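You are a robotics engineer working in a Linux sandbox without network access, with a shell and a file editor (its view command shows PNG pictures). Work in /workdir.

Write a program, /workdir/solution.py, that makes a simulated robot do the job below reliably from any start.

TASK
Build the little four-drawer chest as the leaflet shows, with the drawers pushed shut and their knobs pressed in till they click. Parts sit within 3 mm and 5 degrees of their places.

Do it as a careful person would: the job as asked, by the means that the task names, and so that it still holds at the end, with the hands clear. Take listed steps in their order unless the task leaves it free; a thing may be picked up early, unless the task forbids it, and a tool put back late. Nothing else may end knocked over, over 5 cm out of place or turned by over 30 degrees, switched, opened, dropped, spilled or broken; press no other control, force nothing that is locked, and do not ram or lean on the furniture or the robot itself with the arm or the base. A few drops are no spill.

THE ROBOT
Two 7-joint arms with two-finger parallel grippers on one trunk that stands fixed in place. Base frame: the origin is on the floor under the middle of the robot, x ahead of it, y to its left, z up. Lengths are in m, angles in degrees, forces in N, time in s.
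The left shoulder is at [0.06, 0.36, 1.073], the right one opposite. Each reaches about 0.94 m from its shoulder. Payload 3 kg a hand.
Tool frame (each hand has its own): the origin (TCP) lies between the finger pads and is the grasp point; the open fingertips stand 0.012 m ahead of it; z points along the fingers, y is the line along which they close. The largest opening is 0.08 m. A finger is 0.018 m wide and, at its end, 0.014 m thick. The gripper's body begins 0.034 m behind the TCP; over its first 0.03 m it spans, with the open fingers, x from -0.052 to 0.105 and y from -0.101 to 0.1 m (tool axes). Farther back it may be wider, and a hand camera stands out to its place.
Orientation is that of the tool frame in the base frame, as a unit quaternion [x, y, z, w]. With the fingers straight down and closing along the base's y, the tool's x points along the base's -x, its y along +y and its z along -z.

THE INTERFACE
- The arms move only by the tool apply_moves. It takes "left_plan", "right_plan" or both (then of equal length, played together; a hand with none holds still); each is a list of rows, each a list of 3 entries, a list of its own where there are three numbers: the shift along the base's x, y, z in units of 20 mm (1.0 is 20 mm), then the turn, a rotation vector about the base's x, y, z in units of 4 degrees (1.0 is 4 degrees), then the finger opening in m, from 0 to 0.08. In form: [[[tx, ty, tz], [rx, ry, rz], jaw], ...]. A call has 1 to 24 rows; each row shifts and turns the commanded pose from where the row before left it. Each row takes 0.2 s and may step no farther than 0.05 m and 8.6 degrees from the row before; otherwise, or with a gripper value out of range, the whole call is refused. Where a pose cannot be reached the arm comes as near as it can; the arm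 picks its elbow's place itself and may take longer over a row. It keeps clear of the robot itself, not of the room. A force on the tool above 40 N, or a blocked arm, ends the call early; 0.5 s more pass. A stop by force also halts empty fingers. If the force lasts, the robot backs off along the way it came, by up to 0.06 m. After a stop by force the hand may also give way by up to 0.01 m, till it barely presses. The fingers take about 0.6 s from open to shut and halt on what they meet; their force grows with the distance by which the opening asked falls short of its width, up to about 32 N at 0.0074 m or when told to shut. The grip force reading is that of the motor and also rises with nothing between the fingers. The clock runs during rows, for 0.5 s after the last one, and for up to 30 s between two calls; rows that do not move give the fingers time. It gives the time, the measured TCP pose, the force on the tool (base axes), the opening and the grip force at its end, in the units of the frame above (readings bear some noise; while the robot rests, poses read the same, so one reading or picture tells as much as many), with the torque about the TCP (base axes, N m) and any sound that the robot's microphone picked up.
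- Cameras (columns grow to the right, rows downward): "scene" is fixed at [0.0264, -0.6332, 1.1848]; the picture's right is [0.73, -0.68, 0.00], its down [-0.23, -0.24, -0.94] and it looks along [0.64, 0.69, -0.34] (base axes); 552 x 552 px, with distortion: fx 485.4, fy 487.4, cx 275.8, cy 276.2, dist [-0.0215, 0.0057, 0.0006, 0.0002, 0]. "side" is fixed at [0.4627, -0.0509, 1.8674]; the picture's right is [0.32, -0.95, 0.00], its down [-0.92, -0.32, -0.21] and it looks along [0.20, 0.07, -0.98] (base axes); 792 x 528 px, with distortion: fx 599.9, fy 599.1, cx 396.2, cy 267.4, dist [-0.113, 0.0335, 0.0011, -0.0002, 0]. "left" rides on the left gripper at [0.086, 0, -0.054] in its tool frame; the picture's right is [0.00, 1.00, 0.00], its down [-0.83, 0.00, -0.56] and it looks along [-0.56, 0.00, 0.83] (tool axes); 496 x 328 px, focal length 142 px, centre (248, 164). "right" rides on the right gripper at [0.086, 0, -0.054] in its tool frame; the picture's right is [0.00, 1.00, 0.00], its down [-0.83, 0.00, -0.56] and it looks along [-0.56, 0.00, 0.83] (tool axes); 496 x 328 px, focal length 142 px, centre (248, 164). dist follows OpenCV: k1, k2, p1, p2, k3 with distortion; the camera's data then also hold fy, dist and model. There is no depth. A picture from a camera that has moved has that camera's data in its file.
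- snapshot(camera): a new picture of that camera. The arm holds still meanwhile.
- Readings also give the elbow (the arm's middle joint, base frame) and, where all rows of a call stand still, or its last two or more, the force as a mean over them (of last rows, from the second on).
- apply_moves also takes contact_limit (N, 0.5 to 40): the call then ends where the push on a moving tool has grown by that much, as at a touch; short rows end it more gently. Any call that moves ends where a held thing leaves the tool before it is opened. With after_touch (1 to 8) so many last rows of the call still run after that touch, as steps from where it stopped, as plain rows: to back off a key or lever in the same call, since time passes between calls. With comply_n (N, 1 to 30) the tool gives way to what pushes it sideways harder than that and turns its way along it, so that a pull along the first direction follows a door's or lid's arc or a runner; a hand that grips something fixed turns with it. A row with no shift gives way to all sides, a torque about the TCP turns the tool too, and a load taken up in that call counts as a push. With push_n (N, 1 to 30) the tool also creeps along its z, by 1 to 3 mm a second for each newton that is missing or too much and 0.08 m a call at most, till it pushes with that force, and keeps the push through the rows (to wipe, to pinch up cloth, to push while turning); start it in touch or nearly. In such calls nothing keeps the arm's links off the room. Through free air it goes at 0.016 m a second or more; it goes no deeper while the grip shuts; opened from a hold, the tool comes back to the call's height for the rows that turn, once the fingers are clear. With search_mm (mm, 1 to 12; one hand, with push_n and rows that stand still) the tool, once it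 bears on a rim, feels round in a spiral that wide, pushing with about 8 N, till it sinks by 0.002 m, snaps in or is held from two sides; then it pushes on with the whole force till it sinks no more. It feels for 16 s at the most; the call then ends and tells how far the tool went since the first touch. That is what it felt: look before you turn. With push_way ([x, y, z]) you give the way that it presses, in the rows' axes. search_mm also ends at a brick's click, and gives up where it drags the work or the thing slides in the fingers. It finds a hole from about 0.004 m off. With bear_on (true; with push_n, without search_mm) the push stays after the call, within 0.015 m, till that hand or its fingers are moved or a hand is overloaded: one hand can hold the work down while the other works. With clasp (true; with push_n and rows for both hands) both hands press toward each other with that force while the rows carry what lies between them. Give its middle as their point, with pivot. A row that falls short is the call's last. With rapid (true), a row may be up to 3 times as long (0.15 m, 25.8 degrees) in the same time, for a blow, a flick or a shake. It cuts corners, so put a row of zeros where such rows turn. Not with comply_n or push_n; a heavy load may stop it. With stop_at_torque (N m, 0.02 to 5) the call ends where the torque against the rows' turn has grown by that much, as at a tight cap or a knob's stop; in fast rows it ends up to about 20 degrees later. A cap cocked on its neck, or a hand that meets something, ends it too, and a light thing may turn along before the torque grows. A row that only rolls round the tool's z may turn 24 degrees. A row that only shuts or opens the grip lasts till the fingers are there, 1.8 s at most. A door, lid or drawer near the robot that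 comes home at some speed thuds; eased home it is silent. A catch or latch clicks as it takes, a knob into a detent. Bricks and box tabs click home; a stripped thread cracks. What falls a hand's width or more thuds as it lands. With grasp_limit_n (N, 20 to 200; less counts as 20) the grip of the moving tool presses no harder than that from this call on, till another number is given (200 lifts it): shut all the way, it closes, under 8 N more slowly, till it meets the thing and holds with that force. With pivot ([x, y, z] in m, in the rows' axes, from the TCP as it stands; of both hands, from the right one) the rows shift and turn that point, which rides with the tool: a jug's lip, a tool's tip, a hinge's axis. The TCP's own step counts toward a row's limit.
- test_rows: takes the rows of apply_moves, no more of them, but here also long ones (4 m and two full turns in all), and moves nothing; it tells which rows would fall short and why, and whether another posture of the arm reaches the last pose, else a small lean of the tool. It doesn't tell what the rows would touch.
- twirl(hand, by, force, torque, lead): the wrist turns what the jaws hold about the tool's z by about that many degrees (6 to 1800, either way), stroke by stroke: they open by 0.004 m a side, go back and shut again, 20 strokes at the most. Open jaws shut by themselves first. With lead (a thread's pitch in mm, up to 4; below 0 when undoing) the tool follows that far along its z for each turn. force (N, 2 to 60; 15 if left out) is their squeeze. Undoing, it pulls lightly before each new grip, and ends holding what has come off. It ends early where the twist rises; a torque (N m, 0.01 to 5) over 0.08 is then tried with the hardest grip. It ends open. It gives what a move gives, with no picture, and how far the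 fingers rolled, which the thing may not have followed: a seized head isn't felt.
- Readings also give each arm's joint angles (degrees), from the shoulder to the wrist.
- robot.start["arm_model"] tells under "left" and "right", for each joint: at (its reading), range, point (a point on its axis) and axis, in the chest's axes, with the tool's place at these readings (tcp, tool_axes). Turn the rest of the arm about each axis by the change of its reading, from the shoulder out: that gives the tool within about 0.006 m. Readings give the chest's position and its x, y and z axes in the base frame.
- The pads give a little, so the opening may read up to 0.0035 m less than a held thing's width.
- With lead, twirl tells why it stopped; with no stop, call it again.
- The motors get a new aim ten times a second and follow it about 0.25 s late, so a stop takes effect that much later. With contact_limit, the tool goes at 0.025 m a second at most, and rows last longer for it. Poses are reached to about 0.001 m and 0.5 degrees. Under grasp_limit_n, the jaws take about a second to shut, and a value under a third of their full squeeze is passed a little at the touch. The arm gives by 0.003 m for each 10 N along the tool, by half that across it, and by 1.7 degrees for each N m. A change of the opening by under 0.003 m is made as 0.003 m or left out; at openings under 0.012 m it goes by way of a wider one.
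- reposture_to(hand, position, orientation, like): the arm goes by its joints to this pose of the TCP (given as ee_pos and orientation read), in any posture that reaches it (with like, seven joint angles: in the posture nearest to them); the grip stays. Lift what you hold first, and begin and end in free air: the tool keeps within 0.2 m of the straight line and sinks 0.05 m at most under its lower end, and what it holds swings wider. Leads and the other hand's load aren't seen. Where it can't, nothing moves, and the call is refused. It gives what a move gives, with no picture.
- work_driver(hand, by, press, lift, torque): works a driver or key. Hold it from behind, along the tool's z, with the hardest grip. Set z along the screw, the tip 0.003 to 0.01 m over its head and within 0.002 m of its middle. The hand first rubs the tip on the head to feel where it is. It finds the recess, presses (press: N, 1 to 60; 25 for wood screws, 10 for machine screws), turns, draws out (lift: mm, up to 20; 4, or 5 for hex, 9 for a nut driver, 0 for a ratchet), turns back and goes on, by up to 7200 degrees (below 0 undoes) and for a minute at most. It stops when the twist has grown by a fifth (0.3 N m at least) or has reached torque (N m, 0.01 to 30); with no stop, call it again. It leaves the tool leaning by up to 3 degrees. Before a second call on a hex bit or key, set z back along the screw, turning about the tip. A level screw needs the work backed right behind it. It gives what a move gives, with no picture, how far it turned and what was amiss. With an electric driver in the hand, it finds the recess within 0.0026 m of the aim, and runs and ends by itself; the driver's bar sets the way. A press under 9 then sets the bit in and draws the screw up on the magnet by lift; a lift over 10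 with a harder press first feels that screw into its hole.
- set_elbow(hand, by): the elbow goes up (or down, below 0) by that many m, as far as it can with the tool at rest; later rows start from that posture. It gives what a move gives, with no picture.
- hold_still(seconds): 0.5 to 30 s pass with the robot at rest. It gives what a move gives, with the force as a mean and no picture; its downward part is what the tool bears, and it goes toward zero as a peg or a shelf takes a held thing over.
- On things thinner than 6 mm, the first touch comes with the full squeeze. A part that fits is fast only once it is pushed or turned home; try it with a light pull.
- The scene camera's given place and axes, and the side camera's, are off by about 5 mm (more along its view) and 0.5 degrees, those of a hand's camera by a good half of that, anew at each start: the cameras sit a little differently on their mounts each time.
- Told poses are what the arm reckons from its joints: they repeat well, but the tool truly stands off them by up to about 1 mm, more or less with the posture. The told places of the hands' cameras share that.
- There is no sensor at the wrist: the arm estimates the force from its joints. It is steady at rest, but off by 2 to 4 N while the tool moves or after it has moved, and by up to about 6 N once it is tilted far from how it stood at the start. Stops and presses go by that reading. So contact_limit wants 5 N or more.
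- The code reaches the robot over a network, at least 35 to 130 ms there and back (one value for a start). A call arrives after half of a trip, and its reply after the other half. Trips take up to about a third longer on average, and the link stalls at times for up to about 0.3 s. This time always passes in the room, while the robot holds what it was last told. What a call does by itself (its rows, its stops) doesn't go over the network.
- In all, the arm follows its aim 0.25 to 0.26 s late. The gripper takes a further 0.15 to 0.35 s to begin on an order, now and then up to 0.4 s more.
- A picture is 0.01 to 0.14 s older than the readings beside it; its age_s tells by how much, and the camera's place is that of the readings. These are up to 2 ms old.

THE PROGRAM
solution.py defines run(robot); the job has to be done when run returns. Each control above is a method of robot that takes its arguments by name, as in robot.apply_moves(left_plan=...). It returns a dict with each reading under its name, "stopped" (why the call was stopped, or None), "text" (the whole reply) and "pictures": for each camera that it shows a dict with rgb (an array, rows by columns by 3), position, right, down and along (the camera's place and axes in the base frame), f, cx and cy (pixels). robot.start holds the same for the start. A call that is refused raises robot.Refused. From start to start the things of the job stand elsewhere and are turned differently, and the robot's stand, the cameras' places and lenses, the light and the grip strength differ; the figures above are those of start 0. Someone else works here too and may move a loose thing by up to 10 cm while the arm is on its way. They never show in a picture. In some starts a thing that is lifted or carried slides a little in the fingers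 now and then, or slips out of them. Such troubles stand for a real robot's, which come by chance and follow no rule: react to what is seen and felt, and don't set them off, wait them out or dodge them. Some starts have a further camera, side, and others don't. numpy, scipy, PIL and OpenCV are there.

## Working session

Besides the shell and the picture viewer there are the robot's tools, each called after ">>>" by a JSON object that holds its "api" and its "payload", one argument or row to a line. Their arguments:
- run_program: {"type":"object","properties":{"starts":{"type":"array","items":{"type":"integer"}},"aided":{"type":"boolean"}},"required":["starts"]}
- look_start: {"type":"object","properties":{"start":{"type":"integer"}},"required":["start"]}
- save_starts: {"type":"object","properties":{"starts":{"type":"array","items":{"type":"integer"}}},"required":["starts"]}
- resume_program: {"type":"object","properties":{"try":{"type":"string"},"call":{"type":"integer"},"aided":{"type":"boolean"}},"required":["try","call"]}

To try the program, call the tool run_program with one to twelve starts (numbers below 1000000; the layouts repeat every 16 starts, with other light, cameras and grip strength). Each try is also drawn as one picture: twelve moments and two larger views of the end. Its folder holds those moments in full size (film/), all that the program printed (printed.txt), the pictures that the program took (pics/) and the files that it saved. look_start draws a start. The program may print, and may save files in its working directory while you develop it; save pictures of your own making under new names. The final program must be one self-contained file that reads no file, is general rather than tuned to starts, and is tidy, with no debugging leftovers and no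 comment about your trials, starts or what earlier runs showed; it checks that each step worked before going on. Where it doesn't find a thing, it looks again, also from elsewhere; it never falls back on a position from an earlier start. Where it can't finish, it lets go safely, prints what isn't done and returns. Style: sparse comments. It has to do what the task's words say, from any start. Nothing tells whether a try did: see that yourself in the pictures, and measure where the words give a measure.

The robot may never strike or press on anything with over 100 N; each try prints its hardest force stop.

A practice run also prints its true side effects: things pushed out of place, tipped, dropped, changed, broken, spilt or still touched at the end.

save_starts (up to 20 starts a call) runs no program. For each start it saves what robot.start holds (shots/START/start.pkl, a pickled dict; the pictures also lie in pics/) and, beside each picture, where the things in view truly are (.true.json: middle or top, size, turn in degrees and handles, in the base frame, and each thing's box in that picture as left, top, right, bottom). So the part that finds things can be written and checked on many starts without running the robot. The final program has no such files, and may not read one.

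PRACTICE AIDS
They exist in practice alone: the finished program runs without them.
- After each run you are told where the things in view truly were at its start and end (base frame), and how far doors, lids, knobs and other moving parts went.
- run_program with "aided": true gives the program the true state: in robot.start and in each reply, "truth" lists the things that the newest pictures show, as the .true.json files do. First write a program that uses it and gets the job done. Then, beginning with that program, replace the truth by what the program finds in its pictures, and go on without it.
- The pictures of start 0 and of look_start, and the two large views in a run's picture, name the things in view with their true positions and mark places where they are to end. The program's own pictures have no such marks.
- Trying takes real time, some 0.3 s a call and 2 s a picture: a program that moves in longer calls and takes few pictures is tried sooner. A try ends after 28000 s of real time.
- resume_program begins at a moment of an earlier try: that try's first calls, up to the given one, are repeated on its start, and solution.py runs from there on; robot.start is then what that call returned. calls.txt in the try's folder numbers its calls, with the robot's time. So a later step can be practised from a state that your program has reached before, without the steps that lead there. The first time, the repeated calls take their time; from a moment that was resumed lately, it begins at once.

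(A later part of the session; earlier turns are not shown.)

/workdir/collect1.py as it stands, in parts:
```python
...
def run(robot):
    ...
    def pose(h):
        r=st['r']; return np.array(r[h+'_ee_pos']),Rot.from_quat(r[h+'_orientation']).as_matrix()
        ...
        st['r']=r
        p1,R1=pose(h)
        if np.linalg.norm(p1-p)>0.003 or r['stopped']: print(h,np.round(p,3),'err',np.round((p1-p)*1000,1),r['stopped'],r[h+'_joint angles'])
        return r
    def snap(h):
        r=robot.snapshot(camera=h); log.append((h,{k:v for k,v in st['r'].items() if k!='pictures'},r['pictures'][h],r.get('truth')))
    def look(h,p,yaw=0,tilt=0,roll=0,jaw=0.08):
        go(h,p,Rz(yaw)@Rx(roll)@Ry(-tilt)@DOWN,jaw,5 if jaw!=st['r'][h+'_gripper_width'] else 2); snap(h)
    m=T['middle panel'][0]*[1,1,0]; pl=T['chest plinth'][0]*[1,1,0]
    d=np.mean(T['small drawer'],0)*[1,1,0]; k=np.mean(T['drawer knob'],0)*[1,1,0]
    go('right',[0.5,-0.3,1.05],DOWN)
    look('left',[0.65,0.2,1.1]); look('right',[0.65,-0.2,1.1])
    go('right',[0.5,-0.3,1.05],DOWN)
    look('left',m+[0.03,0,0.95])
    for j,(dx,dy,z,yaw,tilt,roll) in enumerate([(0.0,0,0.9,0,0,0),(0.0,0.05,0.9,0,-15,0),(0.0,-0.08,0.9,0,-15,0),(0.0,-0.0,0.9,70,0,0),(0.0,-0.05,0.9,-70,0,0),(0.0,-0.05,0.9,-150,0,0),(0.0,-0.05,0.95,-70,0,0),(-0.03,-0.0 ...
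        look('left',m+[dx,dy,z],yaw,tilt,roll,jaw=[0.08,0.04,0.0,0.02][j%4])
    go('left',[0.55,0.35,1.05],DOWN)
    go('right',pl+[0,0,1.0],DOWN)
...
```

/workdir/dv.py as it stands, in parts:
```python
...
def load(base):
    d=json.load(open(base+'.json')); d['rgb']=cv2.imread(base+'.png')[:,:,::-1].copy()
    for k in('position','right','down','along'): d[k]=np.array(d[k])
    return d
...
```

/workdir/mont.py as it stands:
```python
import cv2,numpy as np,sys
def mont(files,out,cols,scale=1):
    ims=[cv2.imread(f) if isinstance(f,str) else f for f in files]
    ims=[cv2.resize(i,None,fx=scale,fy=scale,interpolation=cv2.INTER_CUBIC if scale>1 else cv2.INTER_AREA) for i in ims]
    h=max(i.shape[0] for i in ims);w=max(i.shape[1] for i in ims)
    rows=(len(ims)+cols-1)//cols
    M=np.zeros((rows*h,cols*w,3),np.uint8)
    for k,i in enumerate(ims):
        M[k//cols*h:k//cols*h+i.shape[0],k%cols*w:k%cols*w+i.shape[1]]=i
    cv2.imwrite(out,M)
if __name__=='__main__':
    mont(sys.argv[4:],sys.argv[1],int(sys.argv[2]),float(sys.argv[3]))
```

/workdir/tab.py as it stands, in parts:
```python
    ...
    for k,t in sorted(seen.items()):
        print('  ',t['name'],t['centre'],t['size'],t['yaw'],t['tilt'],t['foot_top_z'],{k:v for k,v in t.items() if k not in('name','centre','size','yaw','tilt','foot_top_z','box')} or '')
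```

```bash
mkdir -p /workdir/src; cd /workdir; cat > src/a_base.py <<'E'
"""Builds the four-drawer chest. Parts are found by fitting their edges to the hand cameras' pictures."""
import itertools

import cv2
import numpy as np
from scipy import ndimage
from scipy.spatial import cKDTree
from scipy.spatial.transform import Rotation

MM = 0.001
UP = np.array([0.0, 0.0, 1.0])
HANDS = ("left", "right")


# ---------------------------------------------------------------- frames

def frame(p=(0, 0, 0), R=None):
    T = np.eye(4)
    T[:3, 3] = p
    if R is not None:
        T[:3, :3] = R
    return T


def mm(x, y, z):
    return frame(np.array([x, y, z]) * MM)


def turn(axis, degrees):
    return frame(R=Rotation.from_euler(axis, degrees, degrees=True).as_matrix())


def inv(T):
    return frame(-T[:3, :3].T @ T[:3, 3], T[:3, :3].T)


def move(T, points):
    return np.asarray(points) @ T[:3, :3].T + T[:3, 3]


def shifted(T, d):
    return frame(d) @ T


def nudged(T, step):
    """T shifted by step[:3] and turned about its own origin by step[3:], in its parent's axes."""
    return frame(T[:3, 3] + step[:3], Rotation.from_rotvec(step[3:]).as_matrix() @ T[:3, :3])


def between(A, B):
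    return np.r_[B[:3, 3] - A[:3, 3], Rotation.from_matrix(B[:3, :3] @ A[:3, :3].T).as_rotvec()]


def apart(A, B):
    d = between(A, B)
    return np.linalg.norm(d[:3]), np.degrees(np.linalg.norm(d[3:]))


def yaw_of(T):
    return np.degrees(np.arctan2(T[1, 0], T[0, 0]))


def flat(x, y, z, yaw):
    return frame((x, y, z)) @ turn("z", yaw)


def wrap(degrees):
    return (degrees + 180) % 360 - 180


def unit(v):
    return v / np.maximum(np.linalg.norm(v, axis=-1, keepdims=True), 1e-12)

E
cat > src/b_shapes.py <<'E'

# ---------------------------------------------------------------- shapes

class Shape:
    """Boxes (x0, x1, y0, y1, z0, z1); rods and hole rims (axis, centre, radius[, half length]). In mm."""

    def __init__(self, boxes=(), rods=(), holes=(), step=2.0):
        self.boxes = np.array(boxes, float).reshape(-1, 3, 2) * MM
        self.rods = [(a, np.array(c) * MM, r * MM, h * MM) for a, c, r, h in rods]
        lines = self._box_edges(step * MM)
        for axis, centre, radius, half in self.rods:
            for sign in (-1, 1):
                end = np.eye(3)[axis] * sign
                lines.append(self._ring(axis, centre + end * half, radius, end, 1))
        for axis, centre, radius in holes:
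            centre, side = np.array(centre) * MM, np.eye(3)[axis]
            out = -side if self.holds(centre[None] + side * 2e-4)[0] else side
            lines.append(self._ring(axis, centre, radius * MM, out, 0))
        self.points, self.tangents, self.outward = (np.vstack([l[i] for l in lines]) for i in range(3))
        self.line = np.concatenate([np.full(len(l[0]), i) for i, l in enumerate(lines)])
        self.low, self.high = self.points.min(0), self.points.max(0)

    @staticmethod
    def _ring(axis, centre, radius, end, bulge):
        a = np.linspace(0, 2 * np.pi, 24, endpoint=False)[:, None]
        u, v = np.eye(3)[(axis + 1) % 3], np.eye(3)[(axis + 2) % 3]
        radial = np.cos(a) * u + np.sin(a) * v
        return centre + radius * radial, np.cos(a) * v - np.sin(a) * u, end + bulge * radial

    def _box_edges(self, step):
        spans = {}
        for box, axis in itertools.product(self.boxes, range(3)):
            for a, b in itertools.product(box[(axis + 1) % 3], box[(axis + 2) % 3]):
                spans.setdefault((axis, round(a, 6), round(b, 6)), []).extend(box[axis])
        lines = []
        for (axis, a, b), ends in spans.items():
            t, u, v = np.eye(3)[[axis, (axis + 1) % 3, (axis + 2) % 3]]
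            count = max(1, int(round((max(ends) - min(ends)) / step)))
            along = min(ends) + (np.arange(count) + 0.503) / count * (max(ends) - min(ends))
            points = along[:, None] * t + a * u + b * v
            corners = np.array([u + v, u - v, v - u, -u - v])
            filled = np.array([self.holds(points + 5e-5 * c) for c in corners]).T
            keep = filled.sum(1) % 2 == 1
            if keep.any():
                lines.append((points[keep], np.tile(t, (keep.sum(), 1)), -(filled @ corners)[keep]))
        return lines

    def holds(self, points):
        p = points[:, None]
        return ((p > self.boxes[..., 0]) & (p < self.boxes[..., 1])).all(2).any(1)

    def outline(self, eye):
        """Edge samples as seen from eye: the fixed ones and the rods' two sides."""
        parts = [(self.points, self.tangents, self.outward, self.line)]
        for i, (axis, centre, radius, half) in enumerate(self.rods):
            t = np.eye(3)[axis]
            across = (eye - centre) * (1 - t)
            lean = min(radius / np.linalg.norm(across), 1.0)
            along = np.linspace(-half, half, max(3, int(2 * half / MM)))[1:-1, None] * t
            for sign in (-1, 1):
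                out = lean * unit(across) + sign * np.sqrt(1 - lean ** 2) * np.cross(t, unit(across))
                parts.append((centre + radius * out + along, np.tile(t, (len(along), 1)),
                              np.tile(out, (len(along), 1)), np.full(len(along), 900 + 2 * i + (sign > 0))))
        return [np.concatenate(column) for column in zip(*parts)]

    def hides(self, eye, points):
        hidden = boxes_hide(self.boxes, eye, points)
        for axis, centre, radius, half in self.rods:
            side = np.arange(3) != axis
            o, d = eye - centre, points - eye + 1e-12
            a, b = (d[:, side] ** 2).sum(1), d[:, side] @ o[side]
            root = np.sqrt(np.maximum(b * b - a * (o[side] @ o[side] - radius ** 2), 0))
            caps = (np.array([[-half], [half]]) - o[axis]) / d[:, axis]
            near, far = np.maximum((-b - root) / a, caps.min(0)), np.minimum((root - b) / a, caps.max(0))
            hidden |= (near < far) & (near < 1) & (far > 0)
        return hidden


def boxes_hide(boxes, eye, points):
    t = (boxes[None] - eye[:, None]) / (points - eye + 1e-12)[:, None, :, None]
    near, far = np.minimum(t[..., 0], t[..., 1]).max(2), np.maximum(t[..., 0], t[..., 1]).min(2)
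    return ((near < far) & (near < 1) & (far > 0)).any(1)


def mirrored(boxes):
    return [(-b[1], -b[0]) + tuple(b[2:]) for b in boxes]

E
cat > src/c_parts.py <<'E'

# Parts in their own axes: x to the right as seen from the chest's front, y to the back, z up from the foot.
PLINTH = Shape([(-92, 92, -72, 72, 0, 10), (-92, 92, -72, -52.5, 10, 22), (-92, 92, 55.5, 72, 10, 22),
                (-92, -74.5, -52.5, 55.5, 10, 22), (74.5, 92, -52.5, 55.5, 10, 22),
                (-61.5, -6.5, -52.5, 55.5, 10, 22), (6.5, 61.5, -52.5, 55.5, 10, 22), (-6.5, 6.5, 42, 55.5, 10, 22)])
SIDE_BOXES = [(-6, 6, -53, 41, 0, 104), (-6, 1, 41, 48, 0, 104), (-6, 6, 48, 53, 0, 104), (6, 12, -53, 40, 56, 60)]
LEFT_SIDE = Shape(SIDE_BOXES, holes=[(2, (0, -3, 104), 4.3)])
RIGHT_SIDE = Shape(mirrored(SIDE_BOXES), holes=[(2, (0, -3, 104), 4.3)])
MIDDLE = Shape([(-6, 6, -46.5, 46.5, 0, 104), (-12, 12, -46.5, 46.5, 56, 60)])
BACK = Shape([(-65.5, 65.5, -3, 3, 0, 96)])
DOWEL = Shape(rods=[(2, (0, 0, 15), 4, 15)])
TOP = Shape([(-86, 86, -60, 60, 0, 12), (-32, 32, -6, 6, 28, 38)], holes=[(2, (-68, 0, 12), 4.5), (2, (68, 0, 12), 4.5)])
DRAWER = Shape([(-27, 27, -46.5, -38.5, 0, 44), (-26, -22, -38.5, 46.5, 0, 42), (22, 26, -38.5, 46.5, 0, 42),
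                (-22, 22, 42.5, 46.5, 0, 42), (-22, 22, -38.5, 42.5, 0, 4)], holes=[(1, (0, -46.5, 22), 3.3)])
KNOB = Shape(rods=[(1, (0, -7, 0), 9, 6), (1, (0, 2, 0), 5, 3), (1, (0, 9, 0), 3, 4)])
RACK = Shape([(-145, 145, -155, 155, 0, 9)], step=4)
BOARD = Shape([(-140, 140, -125, 125, 0, 9)], step=4)

E
cat > src/d_vision.py <<'E'

# ---------------------------------------------------------------- vision

MOUNT = frame((0.086, 0, -0.054), np.array([[0, 1, 0], [-0.8269, 0, -0.5624], [-0.5624, 0, 0.8269]]).T)
BODY_ROW = 268


class Thing:
    """A part and its pose: in the base frame, or in the tool frame of the hand that holds it."""

    def __init__(self, name, shape, pose=None):
        self.name, self.shape, self.pose, self.hand = name, shape, pose, None
        self.match = 0.0


class Eye:
    """A hand's camera; its mount is refined from what it sees."""

    def __init__(self, hand):
        self.hand, self.pose = hand, MOUNT.copy()


class View:
    def __init__(self, picture, eye, jaw, other_tool=None):
        self.eye, self.jaw = eye, jaw
        self.rgb = np.asarray(picture["rgb"], np.float32)
        self.rgb = self.rgb * (100 / max(self.rgb[:BODY_ROW].mean(), 20)) ** 0.5
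        axes = np.array([picture[k] for k in ("right", "down", "along")]).T
        self.tool = frame(picture["position"], Rotation.from_matrix(axes).as_matrix()) @ inv(MOUNT)
        self.tools = {hand: self.tool if hand == eye.hand else other_tool for hand in HANDS}
        self.f, self.centre = picture["f"], np.array([picture["cx"], picture["cy"]]) - 0.5
        j = jaw / 2 / MM
        finger = [(-10.5, 10.5, j, j + 16, -12, 13), (-12, 12, j + 2, j + 29, -60, -9)]
        self.fingers = np.array(finger + [(a, b, -d, -c, e, f) for a, b, c, d, e, f in finger]).reshape(-1, 3, 2) * MM

    @property
    def camera(self):
        return self.tool @ self.eye.pose

    def parent(self, thing):
        return self.tools[thing.hand] if thing.hand else np.eye(4)

    def placed(self, thing):
        return self.parent(thing) @ thing.pose

    def project(self, points):
        c = move(inv(self.camera), points)
        return c[..., :2] / np.maximum(c[..., 2:], 1e-3) * self.f + self.centre

    def onto_level(self, pixels, z):
        pixels = np.atleast_2d(pixels)
        rays = np.c_[(pixels - self.centre) / self.f, np.ones(len(pixels))] @ self.camera[:3, :3].T
        origin = self.camera[:3, 3]
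        return origin + rays * (z - origin[2]) / np.minimum(rays[:, 2:], -1e-3)

    def sees(self, points, things=(), border=4):
        u, v = self.project(points).T
        seen = (u > border) & (u < self.rgb.shape[1] - 1 - border) & (v > border) & (v < BODY_ROW)
        origin = self.camera[:3, 3]
        seen[seen] = ~boxes_hide(self.fingers, self.eye.pose[:3, 3], move(inv(self.tool), points[seen]))
        for thing in things:
            if thing.pose is None or not seen.any():
                continue
            back = inv(self.placed(thing))
            eye, local = move(back, origin), move(back, points[seen])
            bounds = np.c_[thing.shape.low, thing.shape.high][None]
            hidden = boxes_hide(bounds, eye, local)
            if hidden.any():
                hidden[hidden] = thing.shape.hides(eye, local[hidden])
                seen[seen] = ~hidden
        return seen

    def sample(self, pixels, image=None):
        pixels = pixels.astype(np.float32)
        return cv2.remap(self.rgb if image is None else image, pixels[..., 0], pixels[..., 1], cv2.INTER_CUBIC,
                         borderMode=cv2.BORDER_REPLICATE)

    def edges(self, thing, scene=(), crowd=2.0):
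        """The visible edge samples of a thing: own points, pixels, pixel normals and line numbers."""
        T = self.placed(thing)
        points, tangents, outward, line = thing.shape.outline(move(inv(T), self.camera[:3, 3]))
        keep = self.sees(move(T, points + 1e-4 * outward), [thing] + [s for s in scene if s is not thing])
        points, tangents, line = points[keep], tangents[keep], line[keep]
        pixels = self.project(move(T, points))
        step = self.project(move(T, points + MM * tangents)) - pixels
        normals = unit(step)[:, ::-1] * [1, -1]
        keep = np.linalg.norm(step, axis=1) > 0.1
        if crowd and len(pixels) > 1:
            i, j = cKDTree(pixels).query_pairs(crowd + 1.5, output_type="ndarray").T
            gap = np.abs(((pixels[i] - pixels[j]) * normals[i]).sum(1))
            clash = (line[i] != line[j]) & (gap < crowd) & (np.abs((normals[i] * normals[j]).sum(1)) > 0.9)
            keep[i[clash]] = keep[j[clash]] = False
        return points[keep], pixels[keep], normals[keep], line[keep]

    def find_edges(self, pixels, normals, line, reach):
        """For each sample, the offset along its normal to the likeliest picture edge, and that edge's strength."""
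        offsets = np.arange(-np.ceil(reach) - 1.5, np.ceil(reach) + 1.6, 0.5)
        grid = pixels[:, None] + offsets[None, :, None] * normals[:, None]
        along = normals[:, None, ::-1] * [1, -1]
        profile = sum(self.sample(grid + s * along) for s in (-1, 0, 1)) / 3
        slope = (profile[:, 2:] - profile[:, :-2]) / (0.5 + profile[:, 1:-1].mean(2, keepdims=True) / 200)
        total, count = slope.copy(), np.ones(len(slope))
        for k in (1, 2):
            same = (line[k:] == line[:-k]) & (np.linalg.norm(pixels[k:] - pixels[:-k], axis=1) < 7)
            for here, there in ((slice(k, None), slice(None, -k)), (slice(None, -k), slice(k, None))):
                total[here] += slope[there] * same[:, None, None]
                count[here] += same
        size = np.linalg.norm(total, axis=2) / count[:, None]
        before, peak, after = size[:, :-2], size[:, 1:-1], size[:, 2:]
        offsets = offsets[2:-2]
        merit = np.where((peak > before) & (peak >= after), peak ** 0.7 * np.exp(-(offsets / reach) ** 2), 0)
        rows, best = np.arange(len(size)), merit.argmax(1)
        a, b, c = before[rows, best], peak[rows, best], after[rows, best]
        offset = offsets[best] + np.clip(0.25 * (c - a) / np.maximum(2 * b - a - c, 1e-6), -0.25, 0.25)
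        return offset, np.where(merit[rows, best] > 0, b, 0)


def sigmas(x, y, z, rx, ry, rz):
    return np.r_[np.array([x, y, z]) * MM, np.radians([rx, ry, rz])]


ON_BENCH = sigmas(20, 20, 0, 0, 0, 10)


def fit(views, free, scene=(), reaches=(5, 3, 2, 1.5, 1.2), fixed=()):
    """Refines the poses of the things and eyes in free ({item: sigmas of its first guess}) from the views' edges."""
    items = list(free)
    things = [t for t in items if isinstance(t, Thing)] + list(fixed)
    scene = list(dict.fromkeys(things + list(scene)))
    first = [item.pose.copy() for item in items]
    spread = np.concatenate([free[item] for item in items])
    prior = 1 / np.maximum(spread, 1e-8) ** 2
    for reach in reaches:
        found = []
        for view, thing in itertools.product(views, things):
            points, pixels, normals, line = view.edges(thing, scene)
            if len(points):
                offset, strength = view.find_edges(pixels, normals, line, reach)
                spacing = np.linalg.norm(np.gradient(pixels, axis=0), axis=1) if len(pixels) > 1 else 1
                weight = np.clip((strength - 3) / 15, 0, 1) * np.clip(spacing / 3, 0.1, 1)
                found.append((view, thing, points, pixels + offset[:, None] * normals, normals, weight, strength))
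        for scale in (reach * 0.6, reach * 0.4, reach * 0.3):
            H = np.diag(prior)
            g = prior * np.concatenate([between(T, item.pose) for T, item in zip(first, items)])
            for view, thing, points, target, normals, weight, _ in found:
                error, blocks = edge_errors(view, thing, points, target, normals)
                J = np.hstack([blocks.get(item, np.zeros((len(error), 6))) for item in items])
                w = weight / (1 + (error / scale) ** 2) ** 2 / 0.7 ** 2
                H += J.T @ (J * w[:, None])
                g += J.T @ (w * error)
            for item, step in zip(items, np.linalg.solve(H, -g).reshape(-1, 6)):
                item.pose = nudged(item.pose, step)
    for thing in things:
        hits = [(np.abs(edge_errors(*f[:5])[0]) < 0.7) & (f[6] > 6) for f in found if f[1] is thing]
        thing.count = sum(map(len, hits))
        thing.match = np.concatenate(hits).mean() if hits else 0.0
    return np.sqrt(np.diag(np.linalg.inv(H))).reshape(-1, 6)


def edge_errors(view, thing, points, target, normals):
    T, camera = view.placed(thing), view.camera
    world = move(T, points)
    c = move(inv(camera), world)
    ray = c[:, :2] / c[:, 2:]
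    error = ((ray * view.f + view.centre - target) * normals).sum(1)
    slope = (np.c_[normals, -(normals * ray).sum(1)] * view.f / c[:, 2:]) @ camera[:3, :3].T
    R, Q = view.parent(thing)[:3, :3], view.tool[:3, :3]
    return error, {thing: np.c_[slope @ R, np.cross(world - T[:3, 3], slope) @ R],
                   view.eye: -np.c_[slope @ Q, np.cross(world - camera[:3, 3], slope) @ Q]}

E
cat > lib.py <<'E'
import glob,pickle,json
exec(''.join(open(f).read() for f in sorted(glob.glob('/workdir/src/[a-y]_*.py'))))
from mont import mont
def overlay(v,things,scale=3,crop=None,scene=(),dots=True):
    im=np.clip(255*(v.rgb[:,:,::-1]/255.)**0.75,0,255).astype(np.uint8)
    im=cv2.resize(im,None,fx=scale,fy=scale,interpolation=cv2.INTER_CUBIC)
    allp=[]
    for t in things:
        if t.pose is None: continue
        P,px,n,l=v.edges(t,list(things)+list(scene),crowd=0)
        allp.append(px)
        if dots:
            for p in px: cv2.circle(im,tuple(np.round(((p+0.5)*scale-0.5)*16).astype(int)),12,(255,255,0),-1,cv2.LINE_AA,4)
    if crop=='auto':
        a=np.vstack(allp); crop=(max(0,a[:,0].min()-8),a[:,0].max()+8,max(0,a[:,1].min()-8),a[:,1].max()+8) if len(a) else None
    if crop: im=im[int(crop[2]*scale):int(crop[3]*scale),int(crop[0]*scale):int(crop[1]*scale)]
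    return np.ascontiguousarray(im[::-1,::-1])
def truth_things(truth):
    out=[]
    for t in truth:
        x,y,z=t['centre']; T=flat(x,y,t['foot_top_z'][0],t['yaw']); n=t['name']
        m={'chest plinth':(PLINTH,mm(0,0,0)),'left side panel':(LEFT_SIDE,mm(-3,0,0)),'right side panel':(RIGHT_SIDE,mm(3,0,0)),'middle panel':(MIDDLE,mm(0,0,0)),'back panel':(BACK,mm(0,0,0)),'dowel':(DOWEL,mm(0,0,0)),'chest top':(TOP,mm(0,0,0)),'small drawer':(DRAWER,mm(0,0,0)),'drawer knob':(KNOB,mm(0,0,10))}
        if n in m: out.append(Thing(n,m[n][0],T@m[n][1]))
    return out
def show(T): 
    return '%s r%s'%(np.round(T[:3,3]*1000,2),np.round(Rotation.from_matrix(T[:3,:3]).as_euler('xyz',degrees=True),2))
def loadlog(f):
    log=pickle.load(open(f,'rb')); eyes={h:Eye(h) for h in HANDS}
    views=[View(p,eyes[h],r[h+'_gripper_width']) for h,r,p,t in log]
    return log,eyes,views
np.set_printoptions(suppress=True,linewidth=160)
E
cat > t1.py <<'E'
from lib import *
import time,sys
log,eyes,views=loadlog(sys.argv[1]+'/log.pkl')
truth=max([l[3] for l in log],key=len)
th=truth_things(truth)
t0=time.time()
S=sigmas(2,2,2,.3,.3,.3)
fit(views[2:],{e:S for e in eyes.values()},fixed=th,reaches=(5,4,3))
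print(time.time()-t0)
fr={e:S for e in eyes.values()}; fr.update({t:sigmas(1,1,0.5,0,0,1) for t in th})
fit(views[2:],fr,reaches=(2,1.5,1.2))
for e in eyes.values(): d=between(MOUNT,e.pose); print(e.hand,d[:3]*1000,np.degrees(d[3:]))
for t in th: print(t.name,show(t.pose),round(t.match,2),t.count)
pickle.dump(({h:e.pose for h,e in eyes.items()},[t.pose for t in th]),open(sys.argv[1]+'/fit.pkl','wb'))
mont([overlay(views[i],th,2,(60,436,20,270)) for i in (3,6,16,26,27,14)],'v/a.png',2)
E
python3 t1.py runs/007_start4
```

```text
4.1595048904418945
left [ 4.33889513 -1.14867747 -2.47705023] [ 0.26873607 -0.02125399 -0.07745318]
right [ 0.24265122 -1.09549067 -4.38871102] [-0.14581698  0.10131745 -0.04087925]
chest plinth [757.98  -6.79 739.41] r[ 0.  -0.  83.7] 0.71 19104
left side panel [634.29 359.38 749.17] r[ -0.    -0.   -89.17] 0.82 3657
right side panel [635.57 229.47 748.91] r[ -0.     0.   -89.31] 0.85 3690
middle panel [632.03 294.77 748.84] r[ -0.    -0.   -89.31] 0.89 2445
back panel [648.21 154.13 749.1 ] r[0.   0.   0.97] 0.61 3587
dowel [642.22  33.09 739.89] r[   0.    0. -110.] 0.71 1079
dowel [752.39 129.19 748.9 ] r[  0.   0. -27.] 0.77 1001
chest top [797.44 301.26 749.83] r[  0.     0.   -89.27] 0.82 6853
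small drawer [ 781.74 -170.66  749.29] r[  0.   -0.  -89.9] 0.63 8131
small drawer [ 781.82 -243.59  749.6 ] r[  0.    -0.   -90.18] 0.56 5802
small drawer [ 782.01 -317.14  749.02] r[  0.     0.   -90.19] 0.57 4807
small drawer [ 782.18 -390.47  748.75] r[ -0.     0.   -90.26] 0.57 4151
drawer knob [ 656.38 -170.15  757.77] r[ -0.     0.   -90.34] 0.57 1220
drawer knob [ 655.91 -243.24  757.65] r[  0.     0.   -89.18] 0.55 1268
drawer knob [ 655.95 -316.54  757.98] r[  0.     0.   -89.63] 0.58 948
drawer knob [ 655.97 -389.24  758.02] r[  0.     0.   -90.81] 0.48 849
```

View /workdir/v/a.png

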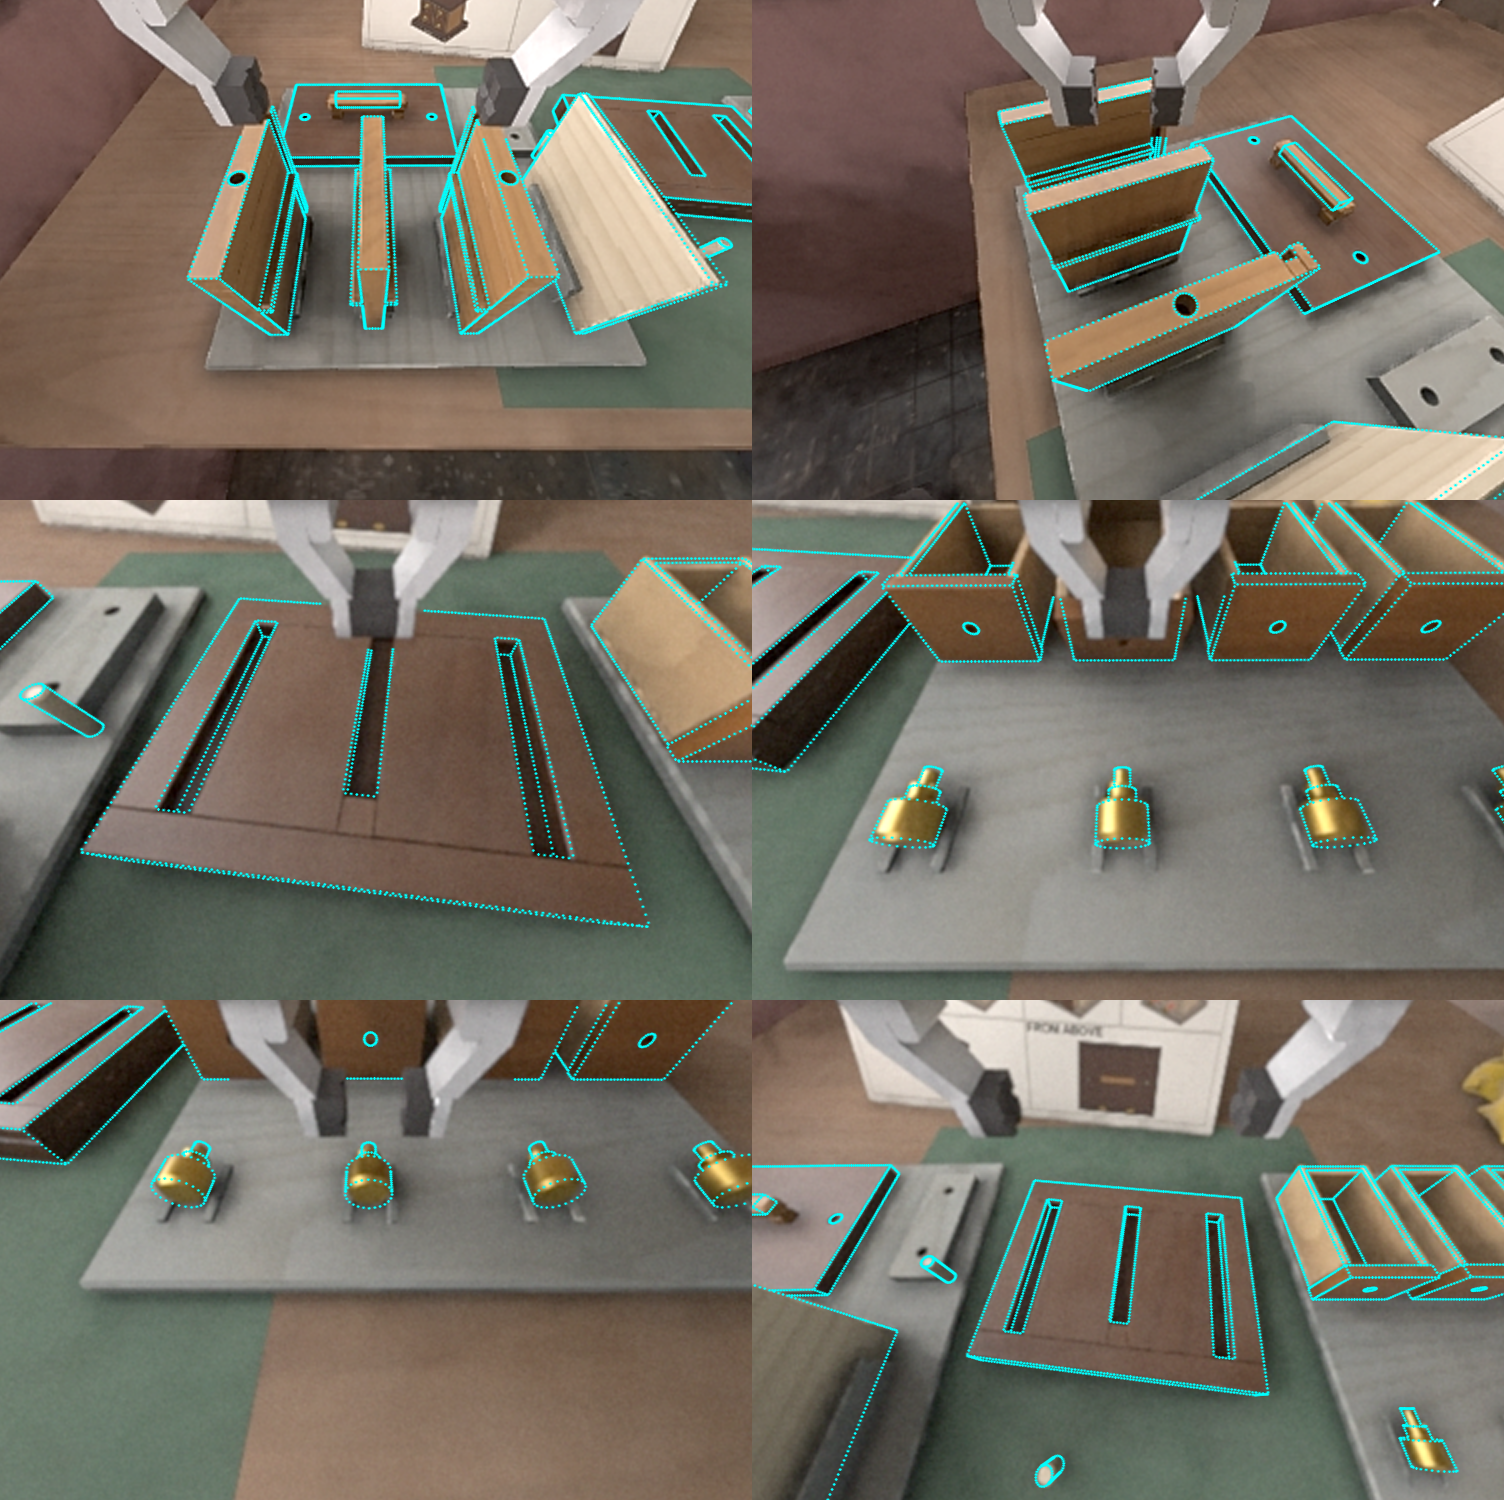

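```bash
cd /workdir; python3 t1.py runs/007_start14 | head -4; cat > t2.py <<'E'
from lib import *
import sys
acc={}
for run in ('runs/007_start4','runs/007_start14'):
    log,eyes,views=loadlog(run+'/log.pkl')
    th=truth_things(max([l[3] for l in log],key=len))
    E,Ps=pickle.load(open(run+'/fit.pkl','rb'))
    for h in eyes: eyes[h].pose=E[h]
    for t,P in zip(th,Ps): t.pose=P
    for v in views[2:]:
        for t in th:
            if t.name not in sys.argv[1:] or np.linalg.norm(v.camera[:3,3]-t.pose[:3,3])>0.25: continue
            P,px,n,l=v.edges(t,th,crowd=1.5)
            if not len(P): continue
            off,s=v.find_edges(px,n,l,2.0)
            e,b=edge_errors(v,t,P,px+off[:,None]*n,n)
            J=b[t][:,:3]@t.pose[:3,:3]/1000
            for k in np.unique(l):
                m=(l==k)&(s>8)
                if m.sum()>2 and k<900: acc.setdefault((t.name,k),[t.shape,[]])[1].append(np.c_[J[m],e[m]])
for (n,k),(sh,a) in sorted(acc.items()):
    a=np.vstack(a); J,e=a[:,:3],a[:,3]
    if len(a)<60: continue
    w=np.ones(len(e)); 
    pts=sh.points[sh.line==k]*1000
    ring=np.ptp(sh.tangents[sh.line==k],axis=0).max()>0.1
    for it in range(8):
        H=J.T@(J*w[:,None])+np.eye(3)*0.5; d=-np.linalg.solve(H,J.T@(w*e)); r=e+J@d; w=1/(1+(r/0.5)**2)**2
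    sd=np.sqrt(np.diag(np.linalg.inv(H)))*1.5
    ax=np.argmax(np.abs(sh.tangents[sh.line==k][0]))
    c=pts.mean(0)
    print(n[:7],'ring' if ring else 'xyz'[ax],' '.join(('%s %.1f>%.1f%s'%('xyz'[i],c[i],c[i]+d[i],'?' if sd[i]>0.3 else '')) for i in range(3) if ring or i!=ax),'n%d'%len(e),end=' | ')
print()
E
for n in "chest plinth" "left side panel" "middle panel" "back panel" "chest top" "small drawer" "drawer knob"; do python3 t2.py "$n" | sed "s/${n:0:7} //g"; echo "^ $n"; done
```

```text
4.115246295928955
left [-1.91561153  1.9754545  -0.40823553] [-0.04252922  0.25445054  0.10120561]
right [ 2.96591371  0.50487294 -2.34365564] [-0.27583361 -0.17463218 -0.19656699]
chest plinth [761.38 -18.45 739.75] r[  0.     0.   -99.82] 0.75 19429
x y -72.0>-72.1 z 0.0>1.5? n493 | x y 72.0>70.8? z 0.0>-0.6? n243 | x y -72.0>-71.9 z 22.0>21.4 n1649 | x y -52.5>-54.5? z 10.0>10.7? n120 | x y -52.5>-50.1 z 22.0>21.2 n279 | y x -92.0>-92.1 z 22.0>21.7 n1396 | y x 92.0>92.1 z 22.0>22.1 n1418 | x y 55.5>56.1 z 22.0>21.6? n198 | x y 72.0>71.9 z 22.0>21.8 n1512 | y x -74.5>-76.1? z 10.0>9.5? n591 | y x -74.5>-73.3 z 22.0>21.3 n1057 | y x 74.5>74.8? z 10.0>12.5? n640 | y x 74.5>73.3 z 22.0>21.1 n1060 | y x -61.5>-59.8? z 10.0>10.2? n104 | y x -6.5>-7.4 z 10.0>15.9? n320 | y x -61.5>-61.4 z 22.0>21.4 n827 | y x -6.5>-6.0 z 22.0>21.8 n769 | y x 6.5>7.7? z 10.0>11.1? n190 | y x 6.5>6.0 z 22.0>21.4 n726 | y x 61.5>61.1 z 22.0>22.2? n737 | x y 42.0>43.0 z 22.0>22.0? n90 | 
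^ chest plinth
y x 6.0>5.3? z 0.0>0.3? n411 | y x -6.0>-5.9 z 104.0>104.6 n492 | y x 6.0>6.0 z 104.0>103.9 n461 | z x -6.0>-5.8? y -53.0>-52.9? n282 | z x 6.0>5.2 y -53.0>-52.5 n316 | z x 6.0>5.8 y 41.0>41.0 n368 | z x 1.0>1.3? y 41.0>41.4? n81 | z x 1.0>0.3? y 48.0>48.6 n75 | z x -6.0>-5.9? y 53.0>53.1? n93 | z x 6.0>5.9 y 48.0>47.8 n266 | z x 6.0>5.1 y 53.0>52.9 n302 | y x 12.0>11.1? z 56.0>56.1? n133 | y x 6.0>6.2 z 60.0>59.7? n485 | y x 12.0>11.0? z 60.0>59.8? n166 | ring x -0.0>-0.4 y -3.0>-3.4 z 104.0>103.6? n233 | 
^ left side panel
x y -46.5>-46.8 z 104.0>103.5? n64 | x y 46.5>46.7 z 104.0>103.7? n78 | y x -6.0>-5.9? z 0.0>0.4? n130 | y x 6.0>5.5? z 0.0>0.5? n159 | y x -6.0>-6.0 z 104.0>104.0 n588 | y x 6.0>5.9 z 104.0>104.0 n561 | z x -6.0>-5.8 y -46.5>-46.2 n348 | z x -6.0>-5.8? y 46.5>46.7? n140 | z x 6.0>6.0 y -46.5>-46.5 n361 | z x 6.0>6.1 y 46.5>45.6? n212 | y x -12.0>-12.0 z 60.0>59.2? n206 | y x 12.0>11.8 z 60.0>60.7? n206 | 
^ middle panel
x y -3.0>-3.4? z 0.0>0.7? n88 | x y -3.0>-3.1 z 96.0>95.0 n125 | x y 3.0>2.6? z 0.0>-0.3? n231 | x y 3.0>4.6? z 96.0>97.7? n138 | z x 65.5>65.5 y -3.0>-2.5? n237 | z x 65.5>66.4 y 3.0>2.5 n166 | 
^ back panel
x y -60.0>-60.2? z 0.0>-0.0? n65 | x y -60.0>-60.0? z 12.0>12.0? n61 | 
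^ chest top
x y -46.5>-46.6 z 0.0>0.0 n1412 | x y -46.5>-46.6 z 44.0>42.9 n1464 | x y -38.5>-37.6 z 44.0>43.4 n1552 | y x -27.0>-26.5? z 0.0>-1.6? n65 | y x -27.0>-26.9 z 44.0>43.8 n194 | y x 27.0>27.2 z 44.0>43.2 n163 | z x -27.0>-27.0 y -46.5>-46.5 n1067 | z x -27.0>-26.8 y -38.5>-38.1 n450 | z x 27.0>27.0 y -46.5>-46.5 n1060 | z x 27.0>27.6? y -38.5>-38.4? n254 | x y 46.5>46.4? z 0.0>0.1? n200 | x y 46.5>45.9 z 42.0>40.4 n1521 | y x -26.0>-27.0 z 0.0>0.5 n946 | y x -26.0>-27.4 z 42.0>42.5 n2639 | y x -22.0>-22.2 z 42.0>43.3 n2504 | z x -26.0>-26.4 y 46.5>46.5 n581 | z x -22.0>-22.0? y -38.5>-37.1? n121 | y x 26.0>27.3 z 0.0>0.9? n704 | y x 22.0>21.6 z 42.0>42.5 n2488 | y x 26.0>26.6 z 42.0>43.0 n2512 | z x 22.0>21.8? y -38.5>-37.2? n114 | z x 26.0>26.4 y 46.5>46.3 n475 | x y 42.5>42.2 z 42.0>44.0 n1248 | z x -22.0>-22.1 y 42.5>42.4? n431 | z x 22.0>21.6 y 42.5>40.9 n553 | x y -38.5>-37.5 z 4.0>2.8? n240 | x y 42.5>40.9 z 4.0>4.3? n468 | y x -22.0>-21.3 z 4.0>5.1? n782 | y x 22.0>21.8 z 4.0>4.5 n1000 | ring x -0.0>-0.0 y -46.5>-46.6 z 22.0>21.8 n1033 | 
^ small drawer
ring x -0.0>0.8 y -13.0>-12.6 z -0.0>-1.4? n795 | ring x -0.0>-0.1 y -1.0>-0.7 z -0.0>0.0 n803 | ring x 0.0>0.2 y 5.0>5.3 z -0.0>0.4 n979 | ring x -0.0>-0.0 y 13.0>12.5 z -0.0>-0.4 n1239 | 
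^ drawer knob
```

```bash
cd /workdir; cat >> lib.py <<'E'
def loadfit(run):
    log,eyes,views=loadlog(run+'/log.pkl')
    th=truth_things(max([l[3] for l in log],key=len))
    E,Ps=pickle.load(open(run+'/fit.pkl','rb'))
    for h in eyes: eyes[h].pose=E[h]
    for t,P in zip(th,Ps): t.pose=P
    return views,th
def fuse(pairs,ax,val,ur,vr,res=0.1,grid=5,dmax=0.2,scene=(),gamma=0.7):
    """pairs (view,thing); plane axis ax = val (mm) in the part's frame"""
    us=np.arange(ur[0],ur[1],res);vs=np.arange(vr[1],vr[0],-res)
    a,b=[i for i in range(3) if i!=ax]
    P=np.zeros((len(vs),len(us),3));P[...,a]=us[None];P[...,b]=vs[:,None];P[...,ax]=val
    S=np.zeros((len(vs),len(us),3));W=np.zeros((len(vs),len(us),1))+1e-9
    for v,t in pairs:
        T=v.placed(t); X=move(T,P*MM); d=X.mean((0,1))-v.camera[:3,3]; D=np.linalg.norm(d)
        if D>dmax: continue
        c=abs(T[:3,ax]@d/D)
        Xs=X[::5,::5]; m=v.sees(Xs.reshape(-1,3),scene).reshape(Xs.shape[:2])
        m=cv2.resize(m.astype(np.float32),X.shape[1::-1])[...,None]*(c/D**2)**3
        im=v.sample(v.project(X)); S+=im*m; W+=m
    im=np.clip(255*(np.clip(S/W,0,255)/255)**gamma,0,255).astype(np.uint8)[...,::-1].copy()
    for g in np.arange(np.ceil(ur[0]/grid),ur[1]/grid)*grid:
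        x=int(round((g-ur[0])/res)); cv2.putText(im,str(int(g)),(x-8,12),0,0.35,(0,255,255))
        for h in np.arange(np.ceil(vr[0]/grid),vr[1]/grid)*grid: cv2.circle(im,(x,int(round((vr[1]-h)/res))),1,(255,255,0),-1)
    for h in np.arange(np.ceil(vr[0]/grid),vr[1]/grid)*grid: cv2.putText(im,str(int(h)),(0,int(round((vr[1]-h)/res))+4),0,0.35,(0,255,255))
    return im
E
python3 - <<'E'
from lib import *
A=[loadfit(r) for r in('runs/007_start4','runs/007_start14')]
def pairs(n): return [(v,t) for vs,th in A for v in vs[2:] for t in th if t.name==n]
ims=[fuse(pairs('chest plinth'),2,22,(-10,95),(-75,-30),0.15),fuse(pairs('chest plinth'),2,22,(-10,95),(30,75),0.15),
fuse(pairs('left side panel'),2,104,(-15,20),(-15,60),0.15).transpose(1,0,2).copy(),fuse(pairs('left side panel'),0,12,(-60,60),(40,75),0.18),
fuse(pairs('drawer knob'),2,0,(-20,20),(-25,20),0.12,dmax=0.12),fuse(pairs('small drawer'),2,44,(-32,32),(-52,52),0.17,dmax=0.15).transpose(1,0,2).copy(),
fuse(pairs('chest top'),2,12,(-90,90),(-25,25),0.26,10,dmax=0.25),fuse(pairs('chest top'),2,38,(-50,50),(-20,20),0.15,dmax=0.25)]
mont(ims,'v/a.png',2)
E
```

```text
(no output)
```

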